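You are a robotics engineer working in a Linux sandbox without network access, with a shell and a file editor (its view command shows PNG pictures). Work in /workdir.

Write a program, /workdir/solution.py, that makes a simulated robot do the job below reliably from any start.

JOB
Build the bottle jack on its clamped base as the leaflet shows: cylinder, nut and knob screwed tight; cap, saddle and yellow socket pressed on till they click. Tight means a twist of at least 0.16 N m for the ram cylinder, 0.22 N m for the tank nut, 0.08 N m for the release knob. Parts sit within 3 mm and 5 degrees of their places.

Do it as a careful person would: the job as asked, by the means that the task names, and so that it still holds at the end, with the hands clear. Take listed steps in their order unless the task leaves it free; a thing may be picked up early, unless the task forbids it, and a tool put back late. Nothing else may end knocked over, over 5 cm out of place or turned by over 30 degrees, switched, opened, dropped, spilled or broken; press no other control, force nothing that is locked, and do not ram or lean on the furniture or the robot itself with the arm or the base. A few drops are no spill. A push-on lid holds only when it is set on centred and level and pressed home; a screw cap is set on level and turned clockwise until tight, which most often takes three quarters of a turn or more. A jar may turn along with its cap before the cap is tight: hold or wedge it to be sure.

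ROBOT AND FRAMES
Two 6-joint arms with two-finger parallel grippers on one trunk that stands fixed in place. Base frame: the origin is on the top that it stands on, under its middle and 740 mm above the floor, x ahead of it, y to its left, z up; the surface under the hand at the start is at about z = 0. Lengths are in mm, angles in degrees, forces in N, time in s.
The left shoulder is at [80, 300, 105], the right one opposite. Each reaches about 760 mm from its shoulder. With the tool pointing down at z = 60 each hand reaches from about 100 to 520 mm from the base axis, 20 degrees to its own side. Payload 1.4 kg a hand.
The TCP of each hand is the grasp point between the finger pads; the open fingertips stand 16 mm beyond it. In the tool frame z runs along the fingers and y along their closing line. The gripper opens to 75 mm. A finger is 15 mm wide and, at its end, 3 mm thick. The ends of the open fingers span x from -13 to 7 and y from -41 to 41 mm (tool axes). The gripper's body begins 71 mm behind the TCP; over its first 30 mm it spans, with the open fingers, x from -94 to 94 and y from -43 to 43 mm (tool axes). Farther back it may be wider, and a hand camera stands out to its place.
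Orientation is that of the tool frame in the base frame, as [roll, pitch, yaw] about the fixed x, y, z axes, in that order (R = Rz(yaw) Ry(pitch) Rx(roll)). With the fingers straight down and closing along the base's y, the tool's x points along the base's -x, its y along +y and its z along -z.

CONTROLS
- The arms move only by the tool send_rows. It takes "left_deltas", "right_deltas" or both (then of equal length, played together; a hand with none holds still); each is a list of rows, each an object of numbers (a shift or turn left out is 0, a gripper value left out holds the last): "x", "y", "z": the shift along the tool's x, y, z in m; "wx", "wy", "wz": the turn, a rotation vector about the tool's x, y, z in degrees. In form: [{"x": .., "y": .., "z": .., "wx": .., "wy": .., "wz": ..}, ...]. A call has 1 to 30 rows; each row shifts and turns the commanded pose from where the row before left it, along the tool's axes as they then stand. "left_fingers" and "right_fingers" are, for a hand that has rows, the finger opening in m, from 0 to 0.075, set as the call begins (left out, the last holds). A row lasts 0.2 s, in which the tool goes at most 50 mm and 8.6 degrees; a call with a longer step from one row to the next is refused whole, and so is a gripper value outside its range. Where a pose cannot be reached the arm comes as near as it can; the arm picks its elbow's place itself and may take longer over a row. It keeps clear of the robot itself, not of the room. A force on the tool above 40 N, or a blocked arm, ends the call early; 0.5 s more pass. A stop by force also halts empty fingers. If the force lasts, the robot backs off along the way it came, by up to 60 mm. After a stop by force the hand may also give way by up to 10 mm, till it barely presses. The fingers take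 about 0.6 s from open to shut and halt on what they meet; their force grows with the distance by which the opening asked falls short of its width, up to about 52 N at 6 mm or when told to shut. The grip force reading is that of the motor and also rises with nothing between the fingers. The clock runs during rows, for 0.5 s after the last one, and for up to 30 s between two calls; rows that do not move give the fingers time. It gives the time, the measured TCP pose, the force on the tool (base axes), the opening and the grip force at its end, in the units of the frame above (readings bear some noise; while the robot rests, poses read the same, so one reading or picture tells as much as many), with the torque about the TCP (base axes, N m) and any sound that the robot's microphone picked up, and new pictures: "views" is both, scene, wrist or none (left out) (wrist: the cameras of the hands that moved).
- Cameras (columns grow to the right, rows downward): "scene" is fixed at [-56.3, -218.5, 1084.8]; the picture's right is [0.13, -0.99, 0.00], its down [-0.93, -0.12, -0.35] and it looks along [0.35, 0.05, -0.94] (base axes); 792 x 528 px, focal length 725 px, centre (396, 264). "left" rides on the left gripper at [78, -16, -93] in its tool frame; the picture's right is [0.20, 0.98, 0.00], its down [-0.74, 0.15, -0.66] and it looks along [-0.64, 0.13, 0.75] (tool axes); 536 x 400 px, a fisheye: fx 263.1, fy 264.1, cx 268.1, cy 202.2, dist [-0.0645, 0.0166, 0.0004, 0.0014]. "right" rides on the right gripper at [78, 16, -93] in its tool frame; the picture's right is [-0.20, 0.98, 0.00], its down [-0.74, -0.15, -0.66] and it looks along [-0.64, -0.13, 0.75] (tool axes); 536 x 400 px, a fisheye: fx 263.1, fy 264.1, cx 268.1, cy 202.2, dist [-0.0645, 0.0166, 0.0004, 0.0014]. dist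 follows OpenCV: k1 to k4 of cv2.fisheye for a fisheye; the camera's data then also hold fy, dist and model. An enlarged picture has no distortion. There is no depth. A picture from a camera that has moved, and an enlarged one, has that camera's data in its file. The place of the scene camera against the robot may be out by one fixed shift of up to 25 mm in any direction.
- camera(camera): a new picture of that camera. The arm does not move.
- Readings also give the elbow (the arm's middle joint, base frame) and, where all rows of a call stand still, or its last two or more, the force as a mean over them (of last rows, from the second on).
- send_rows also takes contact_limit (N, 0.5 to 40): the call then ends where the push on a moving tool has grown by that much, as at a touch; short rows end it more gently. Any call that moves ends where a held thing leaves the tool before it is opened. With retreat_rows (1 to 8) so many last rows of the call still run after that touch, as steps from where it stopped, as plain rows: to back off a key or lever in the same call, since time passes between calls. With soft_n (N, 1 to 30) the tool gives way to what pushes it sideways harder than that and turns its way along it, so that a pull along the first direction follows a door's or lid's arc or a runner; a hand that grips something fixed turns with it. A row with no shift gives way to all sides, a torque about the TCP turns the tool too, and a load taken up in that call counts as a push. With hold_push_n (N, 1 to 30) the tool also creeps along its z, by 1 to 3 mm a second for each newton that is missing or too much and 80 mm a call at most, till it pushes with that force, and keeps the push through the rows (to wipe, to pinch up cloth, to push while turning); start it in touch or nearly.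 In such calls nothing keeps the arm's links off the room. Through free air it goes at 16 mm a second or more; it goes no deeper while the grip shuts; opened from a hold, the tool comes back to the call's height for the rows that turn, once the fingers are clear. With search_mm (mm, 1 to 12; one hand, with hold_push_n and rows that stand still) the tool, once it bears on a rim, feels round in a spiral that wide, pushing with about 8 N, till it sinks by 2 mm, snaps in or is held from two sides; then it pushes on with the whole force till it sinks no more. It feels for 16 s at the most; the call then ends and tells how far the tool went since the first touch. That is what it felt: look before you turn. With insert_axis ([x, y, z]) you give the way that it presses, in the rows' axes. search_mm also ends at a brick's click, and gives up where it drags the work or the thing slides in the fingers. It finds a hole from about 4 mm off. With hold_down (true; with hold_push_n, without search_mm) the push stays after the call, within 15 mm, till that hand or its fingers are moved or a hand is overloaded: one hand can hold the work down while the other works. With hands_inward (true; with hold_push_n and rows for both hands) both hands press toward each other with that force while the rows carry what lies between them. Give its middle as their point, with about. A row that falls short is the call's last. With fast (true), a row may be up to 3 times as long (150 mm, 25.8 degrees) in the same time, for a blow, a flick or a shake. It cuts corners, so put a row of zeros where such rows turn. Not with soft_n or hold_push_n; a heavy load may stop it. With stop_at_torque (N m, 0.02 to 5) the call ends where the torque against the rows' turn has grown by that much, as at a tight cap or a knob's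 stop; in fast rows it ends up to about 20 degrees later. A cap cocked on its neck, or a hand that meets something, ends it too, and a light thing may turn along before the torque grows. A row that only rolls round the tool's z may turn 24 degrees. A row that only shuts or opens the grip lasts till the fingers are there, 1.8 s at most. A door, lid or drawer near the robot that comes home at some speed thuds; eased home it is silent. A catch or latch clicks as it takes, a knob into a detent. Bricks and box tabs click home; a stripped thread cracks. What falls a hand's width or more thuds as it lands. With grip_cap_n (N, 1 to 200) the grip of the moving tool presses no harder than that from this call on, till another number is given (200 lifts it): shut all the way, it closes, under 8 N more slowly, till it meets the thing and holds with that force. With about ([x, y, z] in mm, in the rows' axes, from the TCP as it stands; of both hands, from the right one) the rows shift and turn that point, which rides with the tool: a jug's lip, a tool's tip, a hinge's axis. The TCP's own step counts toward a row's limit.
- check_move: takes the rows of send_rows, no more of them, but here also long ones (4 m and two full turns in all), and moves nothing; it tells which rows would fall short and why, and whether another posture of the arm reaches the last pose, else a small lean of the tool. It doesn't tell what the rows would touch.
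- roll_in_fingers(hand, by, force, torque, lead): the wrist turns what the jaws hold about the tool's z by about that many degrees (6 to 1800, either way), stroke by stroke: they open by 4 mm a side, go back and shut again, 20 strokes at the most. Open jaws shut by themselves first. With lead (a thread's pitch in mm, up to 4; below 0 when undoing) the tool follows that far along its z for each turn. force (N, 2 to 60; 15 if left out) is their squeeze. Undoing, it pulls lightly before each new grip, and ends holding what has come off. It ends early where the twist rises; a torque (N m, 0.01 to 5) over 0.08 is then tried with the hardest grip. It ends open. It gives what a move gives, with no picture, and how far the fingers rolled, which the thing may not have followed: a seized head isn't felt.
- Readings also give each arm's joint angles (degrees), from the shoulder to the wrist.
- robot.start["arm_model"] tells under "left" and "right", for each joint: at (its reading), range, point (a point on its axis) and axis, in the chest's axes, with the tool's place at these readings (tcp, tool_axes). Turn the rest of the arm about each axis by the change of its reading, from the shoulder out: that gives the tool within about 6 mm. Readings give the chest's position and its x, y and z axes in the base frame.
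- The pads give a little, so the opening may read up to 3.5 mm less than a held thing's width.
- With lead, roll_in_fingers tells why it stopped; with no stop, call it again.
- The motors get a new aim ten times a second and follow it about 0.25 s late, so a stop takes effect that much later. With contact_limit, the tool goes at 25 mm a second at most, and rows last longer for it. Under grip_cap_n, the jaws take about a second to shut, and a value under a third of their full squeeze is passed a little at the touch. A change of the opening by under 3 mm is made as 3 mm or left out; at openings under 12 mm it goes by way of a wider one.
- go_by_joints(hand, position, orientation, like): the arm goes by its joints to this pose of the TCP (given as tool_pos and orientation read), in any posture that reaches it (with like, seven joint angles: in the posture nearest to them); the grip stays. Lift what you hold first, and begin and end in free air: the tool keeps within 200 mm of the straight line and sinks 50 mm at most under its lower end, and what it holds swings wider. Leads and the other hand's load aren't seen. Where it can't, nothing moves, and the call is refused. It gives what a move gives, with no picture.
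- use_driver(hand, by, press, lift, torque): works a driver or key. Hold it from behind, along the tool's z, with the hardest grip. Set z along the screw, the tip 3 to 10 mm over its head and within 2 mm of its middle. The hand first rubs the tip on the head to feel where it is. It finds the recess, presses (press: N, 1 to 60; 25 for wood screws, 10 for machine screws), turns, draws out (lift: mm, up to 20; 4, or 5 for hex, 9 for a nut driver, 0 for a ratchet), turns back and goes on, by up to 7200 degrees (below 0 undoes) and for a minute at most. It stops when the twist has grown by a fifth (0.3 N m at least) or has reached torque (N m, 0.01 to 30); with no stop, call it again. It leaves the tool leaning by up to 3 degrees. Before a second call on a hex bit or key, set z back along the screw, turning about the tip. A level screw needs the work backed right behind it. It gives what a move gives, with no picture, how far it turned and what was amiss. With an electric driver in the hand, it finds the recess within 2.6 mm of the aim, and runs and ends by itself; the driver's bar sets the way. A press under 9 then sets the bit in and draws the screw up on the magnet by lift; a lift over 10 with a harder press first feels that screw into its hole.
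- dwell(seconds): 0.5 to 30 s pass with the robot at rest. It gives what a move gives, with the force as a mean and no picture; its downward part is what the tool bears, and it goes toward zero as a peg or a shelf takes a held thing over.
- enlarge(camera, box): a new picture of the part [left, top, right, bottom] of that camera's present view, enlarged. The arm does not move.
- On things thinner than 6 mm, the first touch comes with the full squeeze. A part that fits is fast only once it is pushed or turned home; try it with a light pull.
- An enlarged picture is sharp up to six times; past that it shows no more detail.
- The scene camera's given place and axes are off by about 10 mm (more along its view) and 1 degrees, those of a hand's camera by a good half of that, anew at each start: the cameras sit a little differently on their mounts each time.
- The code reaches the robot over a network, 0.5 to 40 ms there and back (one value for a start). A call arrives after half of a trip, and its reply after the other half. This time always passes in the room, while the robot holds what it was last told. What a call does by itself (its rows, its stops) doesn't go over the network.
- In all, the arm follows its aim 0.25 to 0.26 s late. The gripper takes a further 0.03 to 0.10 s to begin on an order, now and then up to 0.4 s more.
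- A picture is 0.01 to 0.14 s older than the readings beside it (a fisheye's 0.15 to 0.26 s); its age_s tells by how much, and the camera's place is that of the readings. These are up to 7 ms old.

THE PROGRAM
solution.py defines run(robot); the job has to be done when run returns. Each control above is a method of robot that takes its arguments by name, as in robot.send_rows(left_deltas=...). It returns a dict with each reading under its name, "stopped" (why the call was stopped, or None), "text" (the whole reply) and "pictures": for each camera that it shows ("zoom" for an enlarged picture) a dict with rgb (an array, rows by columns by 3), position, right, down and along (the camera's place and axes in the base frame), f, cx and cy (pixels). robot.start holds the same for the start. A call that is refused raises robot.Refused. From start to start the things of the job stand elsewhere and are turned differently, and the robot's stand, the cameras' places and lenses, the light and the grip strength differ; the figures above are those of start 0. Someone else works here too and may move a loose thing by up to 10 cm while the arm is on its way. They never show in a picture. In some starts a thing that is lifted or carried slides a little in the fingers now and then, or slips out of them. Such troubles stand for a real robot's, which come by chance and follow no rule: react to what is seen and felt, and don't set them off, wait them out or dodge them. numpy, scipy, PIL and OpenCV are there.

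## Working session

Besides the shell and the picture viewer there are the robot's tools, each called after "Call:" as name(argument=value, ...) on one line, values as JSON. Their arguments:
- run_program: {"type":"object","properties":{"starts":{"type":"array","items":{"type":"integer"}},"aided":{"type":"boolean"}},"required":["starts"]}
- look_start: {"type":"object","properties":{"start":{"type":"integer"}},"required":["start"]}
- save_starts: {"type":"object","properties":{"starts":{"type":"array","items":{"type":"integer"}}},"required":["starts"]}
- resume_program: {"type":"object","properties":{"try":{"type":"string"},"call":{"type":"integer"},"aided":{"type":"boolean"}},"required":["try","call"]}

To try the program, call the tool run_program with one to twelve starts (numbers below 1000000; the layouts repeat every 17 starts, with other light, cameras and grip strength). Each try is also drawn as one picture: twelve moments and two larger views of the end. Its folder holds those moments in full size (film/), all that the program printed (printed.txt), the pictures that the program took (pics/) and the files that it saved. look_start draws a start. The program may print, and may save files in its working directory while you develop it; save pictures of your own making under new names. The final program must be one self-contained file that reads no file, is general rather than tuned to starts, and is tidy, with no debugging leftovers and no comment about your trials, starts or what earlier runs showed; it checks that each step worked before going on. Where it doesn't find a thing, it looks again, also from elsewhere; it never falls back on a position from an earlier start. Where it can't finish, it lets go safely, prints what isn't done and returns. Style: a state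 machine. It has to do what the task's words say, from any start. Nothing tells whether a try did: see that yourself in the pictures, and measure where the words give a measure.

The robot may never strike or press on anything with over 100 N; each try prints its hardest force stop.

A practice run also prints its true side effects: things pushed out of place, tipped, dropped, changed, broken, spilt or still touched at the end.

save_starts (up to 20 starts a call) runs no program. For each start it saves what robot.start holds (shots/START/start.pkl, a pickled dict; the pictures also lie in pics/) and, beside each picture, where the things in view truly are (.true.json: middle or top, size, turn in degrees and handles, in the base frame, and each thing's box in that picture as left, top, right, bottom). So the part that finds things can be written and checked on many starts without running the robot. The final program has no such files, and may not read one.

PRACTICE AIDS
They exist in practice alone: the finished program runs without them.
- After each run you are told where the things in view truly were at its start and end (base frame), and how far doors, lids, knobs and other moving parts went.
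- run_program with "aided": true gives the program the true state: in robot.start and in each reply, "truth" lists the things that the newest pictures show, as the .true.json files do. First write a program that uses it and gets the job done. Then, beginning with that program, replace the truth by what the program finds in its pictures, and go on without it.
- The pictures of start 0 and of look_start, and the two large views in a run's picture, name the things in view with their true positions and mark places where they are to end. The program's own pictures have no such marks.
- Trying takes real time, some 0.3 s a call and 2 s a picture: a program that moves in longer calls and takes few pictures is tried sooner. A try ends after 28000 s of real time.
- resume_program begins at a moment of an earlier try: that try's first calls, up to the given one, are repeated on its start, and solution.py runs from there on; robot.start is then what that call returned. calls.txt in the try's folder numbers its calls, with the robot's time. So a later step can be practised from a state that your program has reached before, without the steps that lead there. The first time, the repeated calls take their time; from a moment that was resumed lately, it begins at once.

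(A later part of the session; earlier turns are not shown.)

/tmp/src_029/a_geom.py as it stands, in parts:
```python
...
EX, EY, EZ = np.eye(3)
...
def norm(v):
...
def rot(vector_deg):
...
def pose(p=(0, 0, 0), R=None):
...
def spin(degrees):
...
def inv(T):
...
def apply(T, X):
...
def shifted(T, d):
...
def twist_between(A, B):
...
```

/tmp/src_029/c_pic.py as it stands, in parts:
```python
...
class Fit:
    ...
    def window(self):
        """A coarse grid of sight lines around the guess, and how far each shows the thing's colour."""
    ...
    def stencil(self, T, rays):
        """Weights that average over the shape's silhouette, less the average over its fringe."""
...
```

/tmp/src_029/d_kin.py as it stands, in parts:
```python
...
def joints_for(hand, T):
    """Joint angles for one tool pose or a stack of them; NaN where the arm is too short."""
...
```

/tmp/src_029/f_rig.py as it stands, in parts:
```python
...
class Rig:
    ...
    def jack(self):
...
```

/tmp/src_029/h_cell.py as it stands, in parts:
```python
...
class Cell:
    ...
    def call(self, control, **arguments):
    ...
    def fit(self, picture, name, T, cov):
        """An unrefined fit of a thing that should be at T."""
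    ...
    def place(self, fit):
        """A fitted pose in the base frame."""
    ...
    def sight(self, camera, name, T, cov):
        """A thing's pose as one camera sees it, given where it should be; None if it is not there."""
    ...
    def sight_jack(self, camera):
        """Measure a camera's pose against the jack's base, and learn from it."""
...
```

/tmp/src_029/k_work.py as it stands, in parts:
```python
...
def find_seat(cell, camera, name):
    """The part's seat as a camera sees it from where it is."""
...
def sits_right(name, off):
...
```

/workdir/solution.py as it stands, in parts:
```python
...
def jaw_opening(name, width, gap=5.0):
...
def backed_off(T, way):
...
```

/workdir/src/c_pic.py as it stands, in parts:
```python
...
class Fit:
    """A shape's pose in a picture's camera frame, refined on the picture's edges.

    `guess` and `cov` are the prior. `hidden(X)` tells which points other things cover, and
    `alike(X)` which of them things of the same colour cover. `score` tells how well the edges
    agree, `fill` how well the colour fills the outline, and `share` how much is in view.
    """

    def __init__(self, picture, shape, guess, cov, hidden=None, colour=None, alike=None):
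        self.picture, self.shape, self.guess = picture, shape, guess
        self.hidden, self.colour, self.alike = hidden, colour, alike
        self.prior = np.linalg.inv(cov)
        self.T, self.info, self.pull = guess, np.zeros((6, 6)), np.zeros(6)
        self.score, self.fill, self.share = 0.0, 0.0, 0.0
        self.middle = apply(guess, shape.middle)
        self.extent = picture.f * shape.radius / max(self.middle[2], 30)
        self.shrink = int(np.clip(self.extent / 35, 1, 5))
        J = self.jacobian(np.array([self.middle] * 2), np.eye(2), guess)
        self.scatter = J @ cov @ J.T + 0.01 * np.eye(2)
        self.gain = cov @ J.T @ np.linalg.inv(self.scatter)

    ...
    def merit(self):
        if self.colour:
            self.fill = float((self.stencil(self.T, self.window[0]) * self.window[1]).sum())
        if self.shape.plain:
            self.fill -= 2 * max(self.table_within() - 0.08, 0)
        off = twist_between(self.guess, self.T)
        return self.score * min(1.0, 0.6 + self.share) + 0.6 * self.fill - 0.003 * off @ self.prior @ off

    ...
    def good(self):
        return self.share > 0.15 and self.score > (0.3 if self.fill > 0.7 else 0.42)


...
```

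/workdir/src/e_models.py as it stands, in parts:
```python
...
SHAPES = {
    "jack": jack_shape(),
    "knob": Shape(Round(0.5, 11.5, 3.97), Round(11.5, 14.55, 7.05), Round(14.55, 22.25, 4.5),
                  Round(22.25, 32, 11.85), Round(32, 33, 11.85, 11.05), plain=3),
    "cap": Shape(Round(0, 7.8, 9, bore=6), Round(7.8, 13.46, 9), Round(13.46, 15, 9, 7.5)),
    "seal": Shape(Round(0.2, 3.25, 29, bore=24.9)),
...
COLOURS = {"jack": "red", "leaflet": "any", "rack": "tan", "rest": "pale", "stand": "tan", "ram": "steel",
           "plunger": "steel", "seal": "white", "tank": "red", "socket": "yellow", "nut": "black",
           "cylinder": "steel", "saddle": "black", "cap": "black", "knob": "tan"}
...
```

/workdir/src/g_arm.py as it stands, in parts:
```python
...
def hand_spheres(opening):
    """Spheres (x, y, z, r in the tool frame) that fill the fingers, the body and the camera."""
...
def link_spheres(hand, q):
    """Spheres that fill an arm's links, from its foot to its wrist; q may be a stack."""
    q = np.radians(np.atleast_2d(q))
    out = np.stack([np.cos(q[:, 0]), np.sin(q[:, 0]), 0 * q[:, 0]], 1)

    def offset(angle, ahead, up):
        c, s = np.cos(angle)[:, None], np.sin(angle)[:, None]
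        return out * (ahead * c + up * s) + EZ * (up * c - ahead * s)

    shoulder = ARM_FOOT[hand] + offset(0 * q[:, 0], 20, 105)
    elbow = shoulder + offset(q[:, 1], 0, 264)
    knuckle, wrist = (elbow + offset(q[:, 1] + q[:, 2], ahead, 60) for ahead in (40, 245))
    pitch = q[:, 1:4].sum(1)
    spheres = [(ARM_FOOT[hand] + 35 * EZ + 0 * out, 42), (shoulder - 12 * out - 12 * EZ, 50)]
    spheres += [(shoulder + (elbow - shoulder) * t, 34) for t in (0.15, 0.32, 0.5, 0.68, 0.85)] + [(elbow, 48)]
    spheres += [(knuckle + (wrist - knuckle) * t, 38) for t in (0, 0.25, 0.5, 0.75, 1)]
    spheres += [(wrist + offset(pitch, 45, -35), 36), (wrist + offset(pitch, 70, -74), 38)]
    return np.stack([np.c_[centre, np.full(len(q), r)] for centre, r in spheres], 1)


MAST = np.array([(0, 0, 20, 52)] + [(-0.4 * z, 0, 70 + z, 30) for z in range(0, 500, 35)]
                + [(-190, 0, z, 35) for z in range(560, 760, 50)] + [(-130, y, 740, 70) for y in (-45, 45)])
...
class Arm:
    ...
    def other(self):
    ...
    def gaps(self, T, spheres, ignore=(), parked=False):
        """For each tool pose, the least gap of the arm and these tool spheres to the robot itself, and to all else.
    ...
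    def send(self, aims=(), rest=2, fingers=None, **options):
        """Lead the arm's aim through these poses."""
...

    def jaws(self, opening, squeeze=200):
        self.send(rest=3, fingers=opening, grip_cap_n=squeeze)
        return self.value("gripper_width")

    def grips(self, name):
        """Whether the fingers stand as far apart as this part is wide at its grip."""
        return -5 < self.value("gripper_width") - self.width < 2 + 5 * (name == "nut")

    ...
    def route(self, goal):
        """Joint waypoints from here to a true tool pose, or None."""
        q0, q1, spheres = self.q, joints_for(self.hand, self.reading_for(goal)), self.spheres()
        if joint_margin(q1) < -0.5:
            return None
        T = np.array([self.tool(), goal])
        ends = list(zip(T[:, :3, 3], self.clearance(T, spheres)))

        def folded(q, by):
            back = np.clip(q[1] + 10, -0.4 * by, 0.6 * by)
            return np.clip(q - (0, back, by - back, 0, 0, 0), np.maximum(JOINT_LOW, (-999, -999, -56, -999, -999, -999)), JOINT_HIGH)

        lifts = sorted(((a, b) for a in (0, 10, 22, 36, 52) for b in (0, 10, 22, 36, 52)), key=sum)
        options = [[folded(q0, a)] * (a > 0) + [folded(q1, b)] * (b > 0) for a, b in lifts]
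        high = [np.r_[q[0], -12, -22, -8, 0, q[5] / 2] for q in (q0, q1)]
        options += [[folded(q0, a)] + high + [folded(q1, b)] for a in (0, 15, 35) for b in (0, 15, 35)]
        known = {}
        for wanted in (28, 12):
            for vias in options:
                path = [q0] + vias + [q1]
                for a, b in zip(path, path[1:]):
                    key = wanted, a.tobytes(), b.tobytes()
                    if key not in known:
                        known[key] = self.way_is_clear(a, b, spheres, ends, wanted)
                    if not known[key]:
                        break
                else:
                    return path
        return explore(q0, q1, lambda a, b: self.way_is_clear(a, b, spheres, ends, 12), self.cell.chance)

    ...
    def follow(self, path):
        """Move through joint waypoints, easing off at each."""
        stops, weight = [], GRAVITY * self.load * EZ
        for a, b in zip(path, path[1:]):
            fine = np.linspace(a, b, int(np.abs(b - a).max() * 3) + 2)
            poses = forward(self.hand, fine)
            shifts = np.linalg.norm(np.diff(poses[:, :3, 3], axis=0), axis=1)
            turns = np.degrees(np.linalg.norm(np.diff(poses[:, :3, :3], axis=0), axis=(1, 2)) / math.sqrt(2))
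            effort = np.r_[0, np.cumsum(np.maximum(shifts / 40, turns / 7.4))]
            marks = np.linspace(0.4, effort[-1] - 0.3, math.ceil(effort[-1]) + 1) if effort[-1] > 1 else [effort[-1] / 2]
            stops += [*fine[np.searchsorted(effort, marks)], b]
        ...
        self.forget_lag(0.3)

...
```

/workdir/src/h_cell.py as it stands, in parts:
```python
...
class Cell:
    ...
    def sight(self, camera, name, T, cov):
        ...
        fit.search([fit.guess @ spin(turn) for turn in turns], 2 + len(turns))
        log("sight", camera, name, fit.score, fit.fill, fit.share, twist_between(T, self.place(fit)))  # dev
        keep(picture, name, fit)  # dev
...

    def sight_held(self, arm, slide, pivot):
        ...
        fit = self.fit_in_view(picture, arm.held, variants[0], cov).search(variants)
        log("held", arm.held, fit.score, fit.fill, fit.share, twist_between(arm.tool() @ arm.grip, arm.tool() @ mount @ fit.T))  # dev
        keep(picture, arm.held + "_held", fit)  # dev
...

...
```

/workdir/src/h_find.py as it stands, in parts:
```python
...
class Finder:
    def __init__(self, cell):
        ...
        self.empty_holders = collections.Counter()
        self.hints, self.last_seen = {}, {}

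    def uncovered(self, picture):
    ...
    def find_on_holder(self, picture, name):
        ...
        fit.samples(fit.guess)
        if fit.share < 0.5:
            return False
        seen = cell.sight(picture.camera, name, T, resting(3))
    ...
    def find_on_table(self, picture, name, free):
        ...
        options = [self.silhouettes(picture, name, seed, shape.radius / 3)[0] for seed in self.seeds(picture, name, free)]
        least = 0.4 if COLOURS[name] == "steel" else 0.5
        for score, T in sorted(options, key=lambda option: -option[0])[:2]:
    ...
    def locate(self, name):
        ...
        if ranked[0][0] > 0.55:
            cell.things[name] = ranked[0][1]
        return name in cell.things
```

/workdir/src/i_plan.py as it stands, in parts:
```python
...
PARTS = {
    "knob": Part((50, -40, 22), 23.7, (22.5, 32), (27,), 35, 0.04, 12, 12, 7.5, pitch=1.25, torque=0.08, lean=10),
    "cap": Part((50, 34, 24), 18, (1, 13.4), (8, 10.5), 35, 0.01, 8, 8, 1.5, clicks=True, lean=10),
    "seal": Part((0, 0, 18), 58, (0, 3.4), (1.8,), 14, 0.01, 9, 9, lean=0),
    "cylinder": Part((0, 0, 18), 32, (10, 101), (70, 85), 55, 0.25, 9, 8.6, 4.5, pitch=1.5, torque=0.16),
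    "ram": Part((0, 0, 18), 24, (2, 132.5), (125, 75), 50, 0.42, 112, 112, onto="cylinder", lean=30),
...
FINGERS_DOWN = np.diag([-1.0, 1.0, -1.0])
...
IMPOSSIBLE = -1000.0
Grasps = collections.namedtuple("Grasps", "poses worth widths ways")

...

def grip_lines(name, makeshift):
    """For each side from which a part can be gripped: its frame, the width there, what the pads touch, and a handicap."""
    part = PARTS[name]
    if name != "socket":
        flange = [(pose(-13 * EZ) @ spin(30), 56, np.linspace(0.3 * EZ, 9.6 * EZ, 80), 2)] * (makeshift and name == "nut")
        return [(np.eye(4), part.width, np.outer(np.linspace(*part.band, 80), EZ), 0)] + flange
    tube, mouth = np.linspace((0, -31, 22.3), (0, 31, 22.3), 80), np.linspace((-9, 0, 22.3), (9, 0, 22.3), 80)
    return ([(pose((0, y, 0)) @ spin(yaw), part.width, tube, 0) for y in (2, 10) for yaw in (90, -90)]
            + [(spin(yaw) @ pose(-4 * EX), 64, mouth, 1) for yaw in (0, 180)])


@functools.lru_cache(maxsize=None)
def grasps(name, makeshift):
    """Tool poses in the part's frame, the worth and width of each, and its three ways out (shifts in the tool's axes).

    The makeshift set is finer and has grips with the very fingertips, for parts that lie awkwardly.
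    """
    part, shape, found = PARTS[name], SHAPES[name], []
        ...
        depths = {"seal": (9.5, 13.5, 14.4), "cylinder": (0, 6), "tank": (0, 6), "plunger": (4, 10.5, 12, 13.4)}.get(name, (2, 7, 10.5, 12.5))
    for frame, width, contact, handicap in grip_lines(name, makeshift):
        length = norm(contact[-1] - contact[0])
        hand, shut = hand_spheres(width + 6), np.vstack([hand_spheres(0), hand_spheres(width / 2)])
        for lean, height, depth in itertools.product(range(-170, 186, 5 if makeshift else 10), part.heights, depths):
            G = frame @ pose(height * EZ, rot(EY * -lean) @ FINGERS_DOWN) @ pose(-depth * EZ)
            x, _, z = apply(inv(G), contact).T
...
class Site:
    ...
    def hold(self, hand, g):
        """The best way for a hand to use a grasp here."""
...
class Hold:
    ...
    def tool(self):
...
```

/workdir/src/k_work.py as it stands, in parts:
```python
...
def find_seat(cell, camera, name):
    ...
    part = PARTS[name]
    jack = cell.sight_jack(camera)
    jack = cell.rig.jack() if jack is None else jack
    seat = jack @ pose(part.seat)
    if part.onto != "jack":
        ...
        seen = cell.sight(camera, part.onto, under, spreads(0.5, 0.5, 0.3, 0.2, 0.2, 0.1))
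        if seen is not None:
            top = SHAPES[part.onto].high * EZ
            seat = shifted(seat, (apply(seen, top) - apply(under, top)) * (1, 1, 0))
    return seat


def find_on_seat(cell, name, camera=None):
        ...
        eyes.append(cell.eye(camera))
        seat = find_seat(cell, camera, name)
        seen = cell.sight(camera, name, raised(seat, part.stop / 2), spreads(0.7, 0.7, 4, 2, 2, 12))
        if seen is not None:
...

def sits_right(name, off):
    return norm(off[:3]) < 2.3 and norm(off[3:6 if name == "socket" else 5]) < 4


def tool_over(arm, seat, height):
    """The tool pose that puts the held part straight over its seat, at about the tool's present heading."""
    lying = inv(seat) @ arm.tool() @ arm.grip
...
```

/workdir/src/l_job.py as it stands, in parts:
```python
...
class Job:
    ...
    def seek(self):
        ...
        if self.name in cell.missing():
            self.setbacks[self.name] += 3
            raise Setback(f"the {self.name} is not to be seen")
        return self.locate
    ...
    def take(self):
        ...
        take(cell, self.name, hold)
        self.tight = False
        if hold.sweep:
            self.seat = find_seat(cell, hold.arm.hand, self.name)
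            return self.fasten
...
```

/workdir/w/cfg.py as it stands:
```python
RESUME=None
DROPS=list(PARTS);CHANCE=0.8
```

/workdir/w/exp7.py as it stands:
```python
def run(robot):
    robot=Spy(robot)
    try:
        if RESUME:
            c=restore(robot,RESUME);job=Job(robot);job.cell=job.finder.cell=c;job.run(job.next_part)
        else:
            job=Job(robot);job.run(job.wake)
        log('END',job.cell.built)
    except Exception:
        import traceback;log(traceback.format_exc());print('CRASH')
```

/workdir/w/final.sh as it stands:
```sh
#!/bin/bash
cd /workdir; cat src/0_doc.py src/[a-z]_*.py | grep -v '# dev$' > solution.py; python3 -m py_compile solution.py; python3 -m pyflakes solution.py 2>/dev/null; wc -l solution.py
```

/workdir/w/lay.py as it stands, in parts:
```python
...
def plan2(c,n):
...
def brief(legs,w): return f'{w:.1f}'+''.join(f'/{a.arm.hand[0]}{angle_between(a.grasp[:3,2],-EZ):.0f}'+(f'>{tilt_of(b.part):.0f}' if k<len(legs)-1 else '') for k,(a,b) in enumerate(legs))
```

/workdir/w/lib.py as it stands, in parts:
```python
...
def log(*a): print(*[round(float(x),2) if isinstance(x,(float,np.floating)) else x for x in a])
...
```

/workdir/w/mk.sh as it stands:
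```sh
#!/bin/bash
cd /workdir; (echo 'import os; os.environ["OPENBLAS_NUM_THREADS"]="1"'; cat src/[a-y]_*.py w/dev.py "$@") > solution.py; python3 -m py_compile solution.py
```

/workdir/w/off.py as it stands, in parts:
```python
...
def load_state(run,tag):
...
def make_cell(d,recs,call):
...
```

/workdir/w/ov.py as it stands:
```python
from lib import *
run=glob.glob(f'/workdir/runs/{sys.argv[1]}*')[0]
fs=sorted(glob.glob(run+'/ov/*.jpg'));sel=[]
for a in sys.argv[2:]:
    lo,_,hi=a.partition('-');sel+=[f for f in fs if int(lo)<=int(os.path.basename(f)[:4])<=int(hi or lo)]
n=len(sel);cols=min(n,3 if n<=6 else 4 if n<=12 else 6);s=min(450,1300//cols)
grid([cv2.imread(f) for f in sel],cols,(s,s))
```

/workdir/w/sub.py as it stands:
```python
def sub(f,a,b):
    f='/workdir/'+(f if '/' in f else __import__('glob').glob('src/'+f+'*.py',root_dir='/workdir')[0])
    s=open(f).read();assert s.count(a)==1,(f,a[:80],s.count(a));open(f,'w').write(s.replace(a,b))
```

```bash
cd /workdir/w && cat > a14.py <<'E'
from off import *
for run in sorted(os.path.basename(r) for r in glob.glob(f'../runs/{sys.argv[1]}*')):
    d,recs=load_state(run,'knob')
    for l in open(f'../runs/{run}/log.txt'):
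        if 'SETBACK' in l and 'reach' in l:
            k=int(l[1:].split('|')[0])
            if k not in recs: continue
            r=recs[k];h=r[1];q=joints_for(h,r[3]);sp=hand_spheres(66);c=make_cell(d,recs,k);o=c.arms[h].other()
            L=np.vstack([link_spheres(o.hand,o.q)[0],MAST]);A=np.vstack([np.c_[apply(r[3],sp[:,:3]),sp[:,3]],link_spheres(h,q)[0]]);G=cdist(A[:,:3],L[:,:3])-L[:,3]-A[:,3:];i,j=np.unravel_index(G.argmin(),G.shape)
            print(run[-3:],k,h,l.split('meet the')[-1][:11],q.round(),o.q.round(),G.min().round(),i,j,A[i,:3].round(),'tcp',r[3][:3,3].round(),'gap',c.arms[h].gaps(c.arms[h].tool()[None],sp)[0].round())
E
python3 a14.py 030; ./lg 030_start214 1384 1600 | grep -E "found|locate|STATE" | cut -c1-140 | head -24;  ./lg 030_start206 888 896 | cut -c1-170
```

```text
202 1043 left  robot's bo [-28.  -5.  52. -22.  15. -27.] [-55. -25. -10.  -8.  -0.  -0.] 206.0 41 15 [171. 210.  49.] tcp [159. 317.  38.] gap [3.]
202 1049 right  other arm; [ 87.  14.  -5. -51.  -8.  37.] [ 55. -25. -10.  -8.   0.  -0.] 36.0 80 7 [ 86. 137. 372.] tcp [136. 162. 182.] gap [37.]
202 1099 left  robot's bo [ 57. -31.  61. -54. -35. -53.] [-54. -25. -11.  -8.  -0.  -1.] 148.0 73 22 [ -3. 205. 332.] tcp [224. 427.  39.] gap [47.]
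206 74 left  other arm; [-80.  15. -38. -14. -11.  96.] [-54. -25. -10.  -8.  -1.  -1.] 27.0 21 7 [  63. -174.  349.] tcp [  60. -138.  338.] gap [34.]
214 856 right  other arm; [ 89.  16. -31. -16. -17. -91.] [ 55. -25. -10.  -8.  -0.   0.] 31.0 17 7 [ 64. 151. 339.] tcp [ 74. 139. 271.] gap [23.]
214 862 right  other arm; [ 91.  14. -33. -15. -13. -90.] [ 56. -24. -10.  -8.  -1.  -1.] 25.0 11 7 [ 39. 154. 330.] tcp [ 45. 134. 291.] gap [19.]
214 869 left  other arm; [ 56. -23. -13.  -7.  -1.  -1.] [ 91.  15. -36. -14. -13. -90.] 75.0 74 14 [ 11. 228. 420.] tcp [180. 474. 335.] gap [4.]
214 1319 right  other arm; [ 71.  23. -45. -16.  32. -63.] [ 55. -25. -10.  -8.  -0.  -0.] 29.0 0 7 [ 71. 179. 343.] tcp [ 86. 148. 327.] gap [22.]
1384 STATE recover plunger
1385 STATE locate plunger
1386 STATE seek plunger
1392 found plunger [289.4 369.89 6.] -77.87
1392 STATE locate plunger
1395 locate plunger left [(0.4, [315.0, 330.0, 0.0], 0), (0.22, [288.0, 323.0, 6.0], 90), (0.22, [289.0, 370.0, 6.0], 0)]
1397 locate plunger left [(0.46, [326.0, 284.0, -0.0], 0), (0.45, [296.0, 336.0, 6.0], 90), (0.4, [287.0, 330.0, 6.0], 90), (0.33, [350.0, 3
1400 locate plunger left [(0.45, [296.0, 336.0, 6.0], 90), (0.4, [285.0, 334.0, 6.0], 90), (0.37, [349.0, 259.0, 5.0], 90), (0.36, [369.0, 2
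1402 locate plunger left [(0.45, [296.0, 336.0, 6.0], 90), (0.45, [285.0, 334.0, 6.0], 90), (0.35, [328.0, 280.0, -5.0], 48), (0.32, [349.0,
1402 STATE seek plunger
1439 found plunger [309.3 371.35 6.] -77.87
1439 STATE locate plunger
1442 locate plunger left [(0.11, [309.0, 371.0, 6.0], 0)]
1444 locate plunger left [(0.43, [276.0, 320.0, 6.0], 90), (0.28, [274.0, 376.0, 6.0], 90), (0.26, [288.0, 318.0, 6.0], 90), (0.25, [281.0, 
1446 locate plunger left [(0.34, [276.0, 320.0, 6.0], 90), (0.29, [331.0, 285.0, 6.0], 90), (0.26, [288.0, 318.0, 6.0], 90), (0.24, [274.0, 
1446 STATE seek plunger
1481 found plunger [309.04 371.79 6.] -77.87
1481 STATE locate plunger
1484 locate plunger left [(0.56, [334.0, 320.0, -0.0], 0), (0.49, [275.0, 376.0, 6.0], 90), (0.45, [270.0, 373.0, 6.0], 90), (0.27, [287.0, 
1486 locate plunger left [(0.38, [270.0, 373.0, 6.0], 90), (0.37, [275.0, 376.0, 6.0], 90), (0.29, [334.0, 320.0, -0.0], 0), (0.27, [288.0, 
1489 locate plunger left [(0.35, [280.0, 325.0, 6.0], 90), (0.32, [270.0, 373.0, 6.0], 90), (0.3, [275.0, 376.0, 6.0], 90), (0.28, [363.0, 3
1491 locate plunger left [(0.45, [284.0, 330.0, 6.0], 90), (0.41, [338.0, 340.0, 6.0], 90), (0.34, [366.0, 316.0, -30.0], 47), (0.32, [286.0
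1491 STATE seek plunger
1509 locate plunger right [(0.15, [286.0, 17.0, 6.0], 90)]
888 sight right nut 0.57 0.72 1.0 [-1.13 1.59 0.13 0. 0.39 1.27]
889 > r 4 1580.7 [-309.9 -47.4 30.7] tilt [-13. 34.5] F [-1.8 -3.1 0.2] L [-0.7 -0.6 -2.3] Tz 0.02 w 66.4 0.1
890 > r 3 1581.8 [-311.5 -46.2 28.8] tilt [-13.3 34.6] F [-0.6 0.3 0.8] L [-1.6 -1.9 -3.8] Tz 0.0 w 66.4 0.1
891 > r 3 1583.0 [-309.3 -47.1 24.2] tilt [-13. 34.5] F [0.8 1.9 0.4] L [-1.4 -1.1 -0.7] Tz -0.02 w 66.4 0.1
892 > r 3 1584.1 [-308.9 -47.5 24.4] tilt [-13. 34.4] F [-0.9 -1.8 -1.3] L [-1.1 0.3 2.3] Tz 0.0 w 66.4 0.0
893 > r 3 1585.2 [-311.6 -46.3 30.7] tilt [-13.2 34.5] F [-0.6 -1.8 -0.4] L [-1.6 -1.3 -1.1] Tz 0.0 w 66.4 0.1
894 > r 3 1586.4 [-310.4 -46.8 27.8] tilt [-13.1 34.5] F [0.9 1.7 0.9] L [-1.9 -1.5 -1.6] Tz 0.02 w 66.4 0.0
895 > r 3 cap=45 fingers=0.0 1588.2 [-311.4 -45.5 30.6] tilt [-13.2 34.9] F [-0.8 -1.6 0.2] L [-3. -2.7 -4.4] Tz -0.01 w 43.8 44.5 stopped in row 3 (right hand): the held
895 SETBACK take stopped in row 3 (right hand): the held thing left the tool; the commanded pose is now the measured one
895 STATE recover nut
896 > r 0 seconds=1 1589.7 [-311.4 -45.5 30.5] tilt [-13.2 34.9] F [0.2 0.4 0.4] L [0. 0. 0.1] Tz -0.01 w 43.8 44.8
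```

```bash
cd /workdir/w && python3 - <<'E'
from sub import sub
sub('g_a','+ [(elbow, 48)]','+ [(elbow, 62)]')
sub('g_a','''    def jaws(self, opening, squeeze=200):
        self.send(rest=3, fingers=opening, grip_cap_n=squeeze)
''','''    def jaws(self, opening, squeeze=200):
        """Move the fingers and give their opening. A part that rights itself in the grip may stop the call."""
        try:
            self.send(rest=3, fingers=opening, grip_cap_n=squeeze)
        except Setback:
            self.send(rest=3, fingers=opening, grip_cap_n=squeeze)
''')
sub('g_a','''        lifts = sorted(((a, b) for a in (0, 10, 22, 36, 52) for b in (0, 10, 22, 36, 52)), key=sum)
''','''        lifts = (0, 10, 22, 36, 52) if self.held is None else (0, 4, 9, 15, 23, 36, 52)
        lifts = sorted(itertools.product(lifts, lifts), key=norm)
''')
sub('g_a','np.maximum(shifts / 40, turns / 7.4)','np.maximum(shifts / (40 if self.held is None else 24), turns / 7.4)')
sub('c_p','''    agree, `fill` how well the colour fills the outline, and `share` how much is in view.''','''    agree, `tint` how much of the outline has the colour, `fill` that less how much of its fringe
    has it, and `share` how much is in view.''')
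sub('c_p','self.score, self.fill, self.share = 0.0, 0.0, 0.0','self.score, self.tint, self.fill, self.share = 0.0, 0.0, 0.0, 0.0')
sub('c_p','''            self.fill = float((self.stencil(self.T, self.window[0]) * self.window[1]).sum())
''','''            weighed = self.stencil(self.T, self.window[0]) * self.window[1]
            self.tint, self.fill = float(weighed[weighed > 0].sum()), float(weighed.sum())
''')
sub('c_p','''        return self.share > 0.15 and self.score''','''        coloured = self.colour in (None, "steel", "white") or self.tint > 0.15
        return coloured and self.share > 0.15 and self.score''')
sub('h_c','twist_between(T, self.place(fit)))  # dev','twist_between(T, self.place(fit)), fit.tint)  # dev')
sub('h_c','arm.tool() @ mount @ fit.T))  # dev','arm.tool() @ mount @ fit.T), fit.tint)  # dev')
# seat
sub('k_w','''        if seen is not None:
            top = SHAPES[part.onto].high * EZ
            seat = shifted(seat, (apply(seen, top) - apply(under, top)) * (1, 1, 0))
    return seat
''','''        top = SHAPES[part.onto].high * EZ
        off = np.zeros(3) if seen is None else (apply(seen, top) - apply(under, top)) * (1, 1, 0)
        seat = shifted(seat, off * (norm(off) < 4))
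    return seat
''')
sub('k_w','''        seat = find_seat(cell, camera, name)
        seen = cell.sight(camera, name, raised''','''        jack = cell.sight_jack(camera)
        seat = (cell.rig.jack() if jack is None else jack) @ pose(part.seat)
        seen = cell.sight(camera, name, raised''')
sub('k_w','''def sits_right(name, off):
    return norm(off[:3]) < 2.3 and norm(off[3:6 if name == "socket" else 5]) < 4
''','''def sits_right(name, off):
    """Whether a part is home, as far as the eye can tell. A catch that has taken leaves it no other place."""
    if PARTS[name].clicks:
        return norm(off[:3]) < 5 and norm(off[3:6 if name == "socket" else 5]) < 7
    return norm(off[:3] * (0.75, 0.75, 1)) < 2.3 and norm(off[3:5]) < 4
''')
# refuted places
sub('h_f','''        self.hints, self.last_seen = {}, {}
''','''        self.hints, self.last_seen, self.refuted = {}, {}, []

    def is_refuted(self, name, T):
        """Whether a closer look has already shown that a thing is not at this place."""
        return any(other == name and norm(apply(T, SHAPES[name].middle) - middle) < 20 for other, middle in self.refuted)
''')
sub('h_f','''        if fit.share < 0.5:
            return False''','''        if fit.share < 0.5 or self.is_refuted(name, T):
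            return False''')
sub('h_f','''        least = 0.4 if''','''        options = [(score, T) for score, T in options if not self.is_refuted(name, T)]
        least = 0.4 if''')
sub('h_f','''            cell.things[name] = ranked[0][1]
        return''','''            cell.things[name] = ranked[0][1]
        else:
            self.refuted.append((name, apply(self.last_seen[name], shape.middle)))
            self.empty_holders[name] += 2
        return''')
sub('l_j','''            self.setbacks[self.name] += 3
''','''            self.setbacks[self.name] += 2
            finder.refuted.clear()
''')
sub('l_j','''        self.tight = False
        if hold.sweep''','''        self.tight = False
        self.finder.refuted.clear()
        if hold.sweep''')
# end-to-end grips
s=open('../src/i_plan.py').read()
a,b=s.index('def grip_lines'),s.index('@functools.lru_cache(maxsize=None)\ndef grasps')
s=s[:a]+'''def grip_lines(name, makeshift):
    """The sides from which a part can be gripped; the origin of each frame is the point to grip."""
    part, shape, leans = PARTS[name], SHAPES[name], range(-170, 186, 5 if makeshift else 10)
    if name == "socket":
        tube, mouth = np.linspace((0, -31, 22.3), (0, 31, 22.3), 80), np.linspace((-9, 0, 22.3), (9, 0, 22.3), 80)
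        return ([GripLine(pose((0, y, 22.3)) @ spin(yaw), part.width, tube, leans, 0) for y in (2, 10) for yaw in (90, -90)]
                + [GripLine(spin(yaw) @ pose((-4, 0, 22.3)), 64, mouth, leans, 1) for yaw in (0, 180)])
    lines = [GripLine(pose(height * EZ), part.width, np.outer(np.linspace(*part.band, 80), EZ), leans, 0) for height in part.heights]
    if makeshift and name == "nut":
        lines.append(GripLine(pose(5 * EZ) @ spin(30), 56, np.linspace(0.3 * EZ, 9.6 * EZ, 80), leans, 2))
    if makeshift and name in ("cap", "saddle", "plunger"):
        face = shape.middle + np.linspace(-EX, EX, 80) * (shape.high[0] - 1.5)
        lines += [GripLine(pose(shape.middle, rot(EY * 90)) @ spin(yaw), shape.high[2], face, (0,), 1) for yaw in (90, -90)]
    return lines


'''+s[b:]
open('../src/i_plan.py','w').write(s)
sub('i_p','''Grasps = collections''','''GripLine = collections.namedtuple("GripLine", "frame width contact leans handicap")
Grasps = collections''')
sub('i_p','for frame, width, contact, handicap in','for frame, width, contact, leans, handicap in')
sub('i_p','''        for lean, height, depth in itertools.product(range(-170, 186, 5 if makeshift else 10), part.heights, depths):
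            G = frame @ pose(height * EZ, rot(EY * -lean) @ FINGERS_DOWN)''','''        for lean, depth in itertools.product(leans, depths):
            G = frame @ pose(R=rot(EY * -lean) @ FINGERS_DOWN)''')
E
cat > a17.py <<'E'
from off import *
from lay import plan2,brief
for a in sys.argv[1:]:
    run,tag=a.split(':');d,recs=load_state(run,tag);c=make_cell(d,recs,d['call']);c.absent=set(COLOURS);n=re.match('[a-z]+',tag)[0]
    print(a,(inv(c.rig.jack())@c.things[n])[:3,2:].T.round(2).tolist());print(brief(*plan2(c,n)))
E
python3 a17.py 030_start206:cap407 030_start202:cap502 030_start202:cap525 | grep -v "1000.0 \[" | cut -c1-260; python3 ov.py 030_start202 505 507 497 520
```

```text
030_start206:cap407 [[0.22, 0.98, 0.0], [-107.03, -244.45, 8.96]]
PLAN cap -18.04 [('left', 90, np.float64(8.0), [220.0, -167.0, 9.0], 90, 0), ('right', 60, np.float64(14.0), [219.0, -82.0, 3.0], 20, 0), ('right', 10, np.float64(23.0), [410.0, -207.0, 24.0], 0, 0)] True
PLAN cap -18.04 [('left', 90, np.float64(8.0), [220.0, -167.0, 9.0], 90, 0), ('right', 60, np.float64(14.0), [219.0, -82.0, 3.0], 20, 0), ('right', 10, np.float64(23.0), [410.0, -207.0, 24.0], 0, 0)] True
PLAN cap -18.04 [('left', 90, np.float64(8.0), [220.0, -167.0, 9.0], 90, 0), ('right', 60, np.float64(14.0), [219.0, -82.0, 3.0], 20, 0), ('right', 10, np.float64(23.0), [410.0, -207.0, 24.0], 0, 0)] True
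-18.0/l90>90/r60>20/r10
030_start202:cap502 [[0.39, -0.92, -0.0], [125.96, 35.51, 8.96]]
PLAN cap -18.73 [('right', 90, np.float64(8.0), [133.0, 83.0, 9.0], 90, 0), ('right', 50, np.float64(15.0), [182.0, -42.0, 3.0], 20, 0), ('right', 10, np.float64(23.0), [397.0, -14.0, 24.0], 0, 0)] True
PLAN cap -14.88 [('right', 90, np.float64(8.0), [96.0, -86.0, 9.0], 90, 0), ('left', 45, np.float64(19.0), [397.0, -14.0, 24.0], 0, 0)] True
-14.9/r90>90/l45
030_start202:cap525 [[0.37, -0.93, 0.0], [122.63, 34.52, 8.96]]
PLAN cap -20.07 [('right', 90, np.float64(8.0), [133.0, 83.0, 9.0], 90, 0), ('right', 50, np.float64(15.0), [182.0, -42.0, 3.0], 20, 0), ('right', 10, np.float64(23.0), [397.0, -14.0, 24.0], 0, 0)] True
PLAN cap -16.22 [('right', 90, np.float64(8.0), [96.0, -86.0, 9.0], 90, 0), ('left', 45, np.float64(19.0), [397.0, -14.0, 24.0], 0, 0)] True
-16.2/r90>90/l45
```

View /workdir/w/t.png

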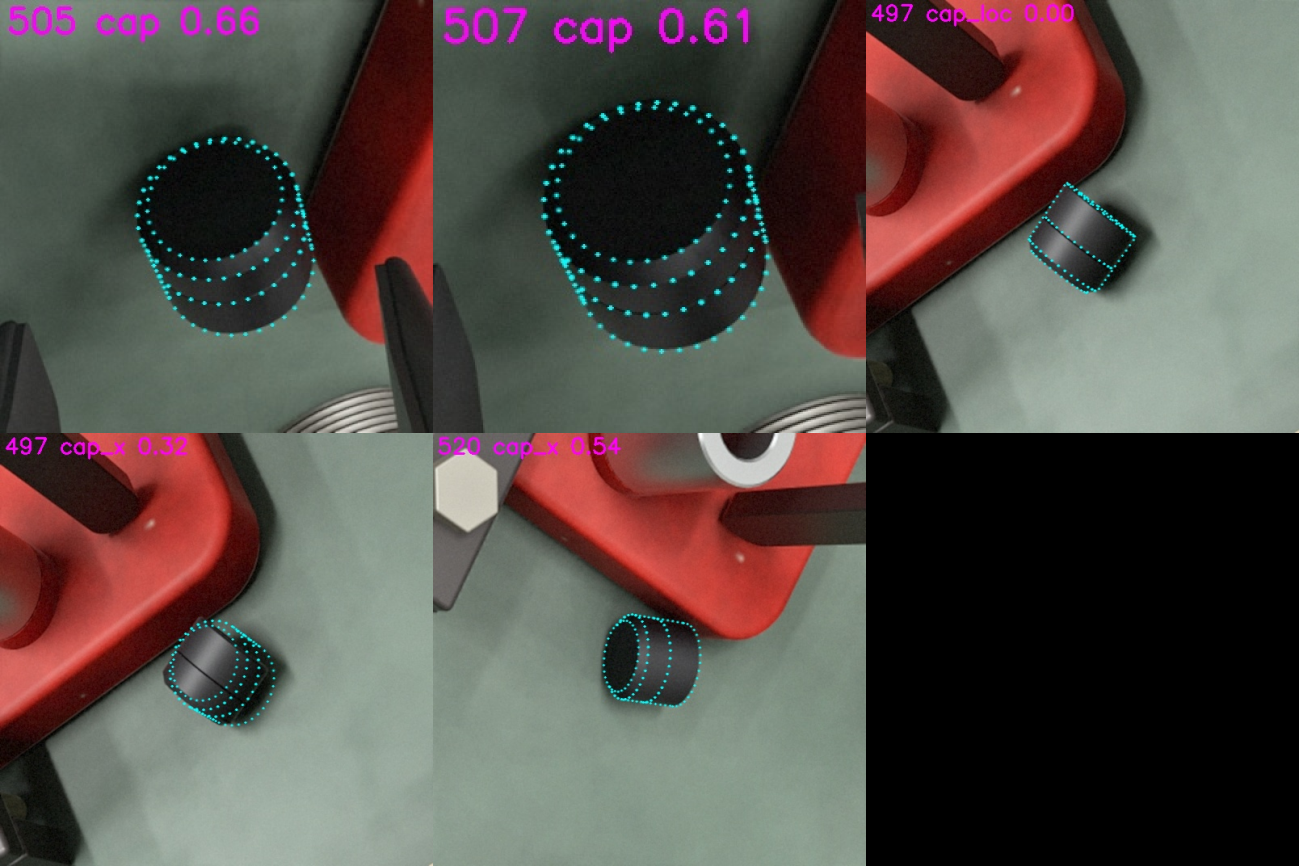

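```bash
cd /workdir/w && python3 - <<'E'
from sub import sub
sub('i_p','''    def tool(self):
        return self.part @ self.grasp
''','''    def tool(self):
        return self.part @ self.grasp

    def opening(self, name):
        """How wide to open the jaws on the way in: amply, unless something stands close by."""
        way = np.array([backed_off(self.tool(), self.way * share) for share in (0, 0.2, 0.45, 1)])
        return max((jaw_opening(name, self.width, gap) for gap in (4, 6, 8)), key=lambda opening: opening / 8 + min(
            self.arm.gaps(way, hand_spheres(opening), [name])[1].min(), 3))
''')
sub('i_p','jaw_opening(sites[0].name, first.width, 8)','first.opening(sites[0].name)')
sub('k_w','arm.jaws(jaw_opening(name, hold.width, 8))','arm.jaws(hold.opening(name))')
sub('g_a','inward * (self.berth - 5) / 5','inward * self.berth / 4')
E
cd ..; w/final.sh; python3 -c "import solution"; grep -n "log(\|keep(\|snapshot\|trace(" solution.py; echo 'RESUME=None' > w/cfg.py; w/mk.sh w/cfg.py w/exp7.py
```

```text
2579 solution.py
327:        (r, g, b), light = np.log(smooth + 6).transpose(2, 0, 1), smooth.mean(2)
```

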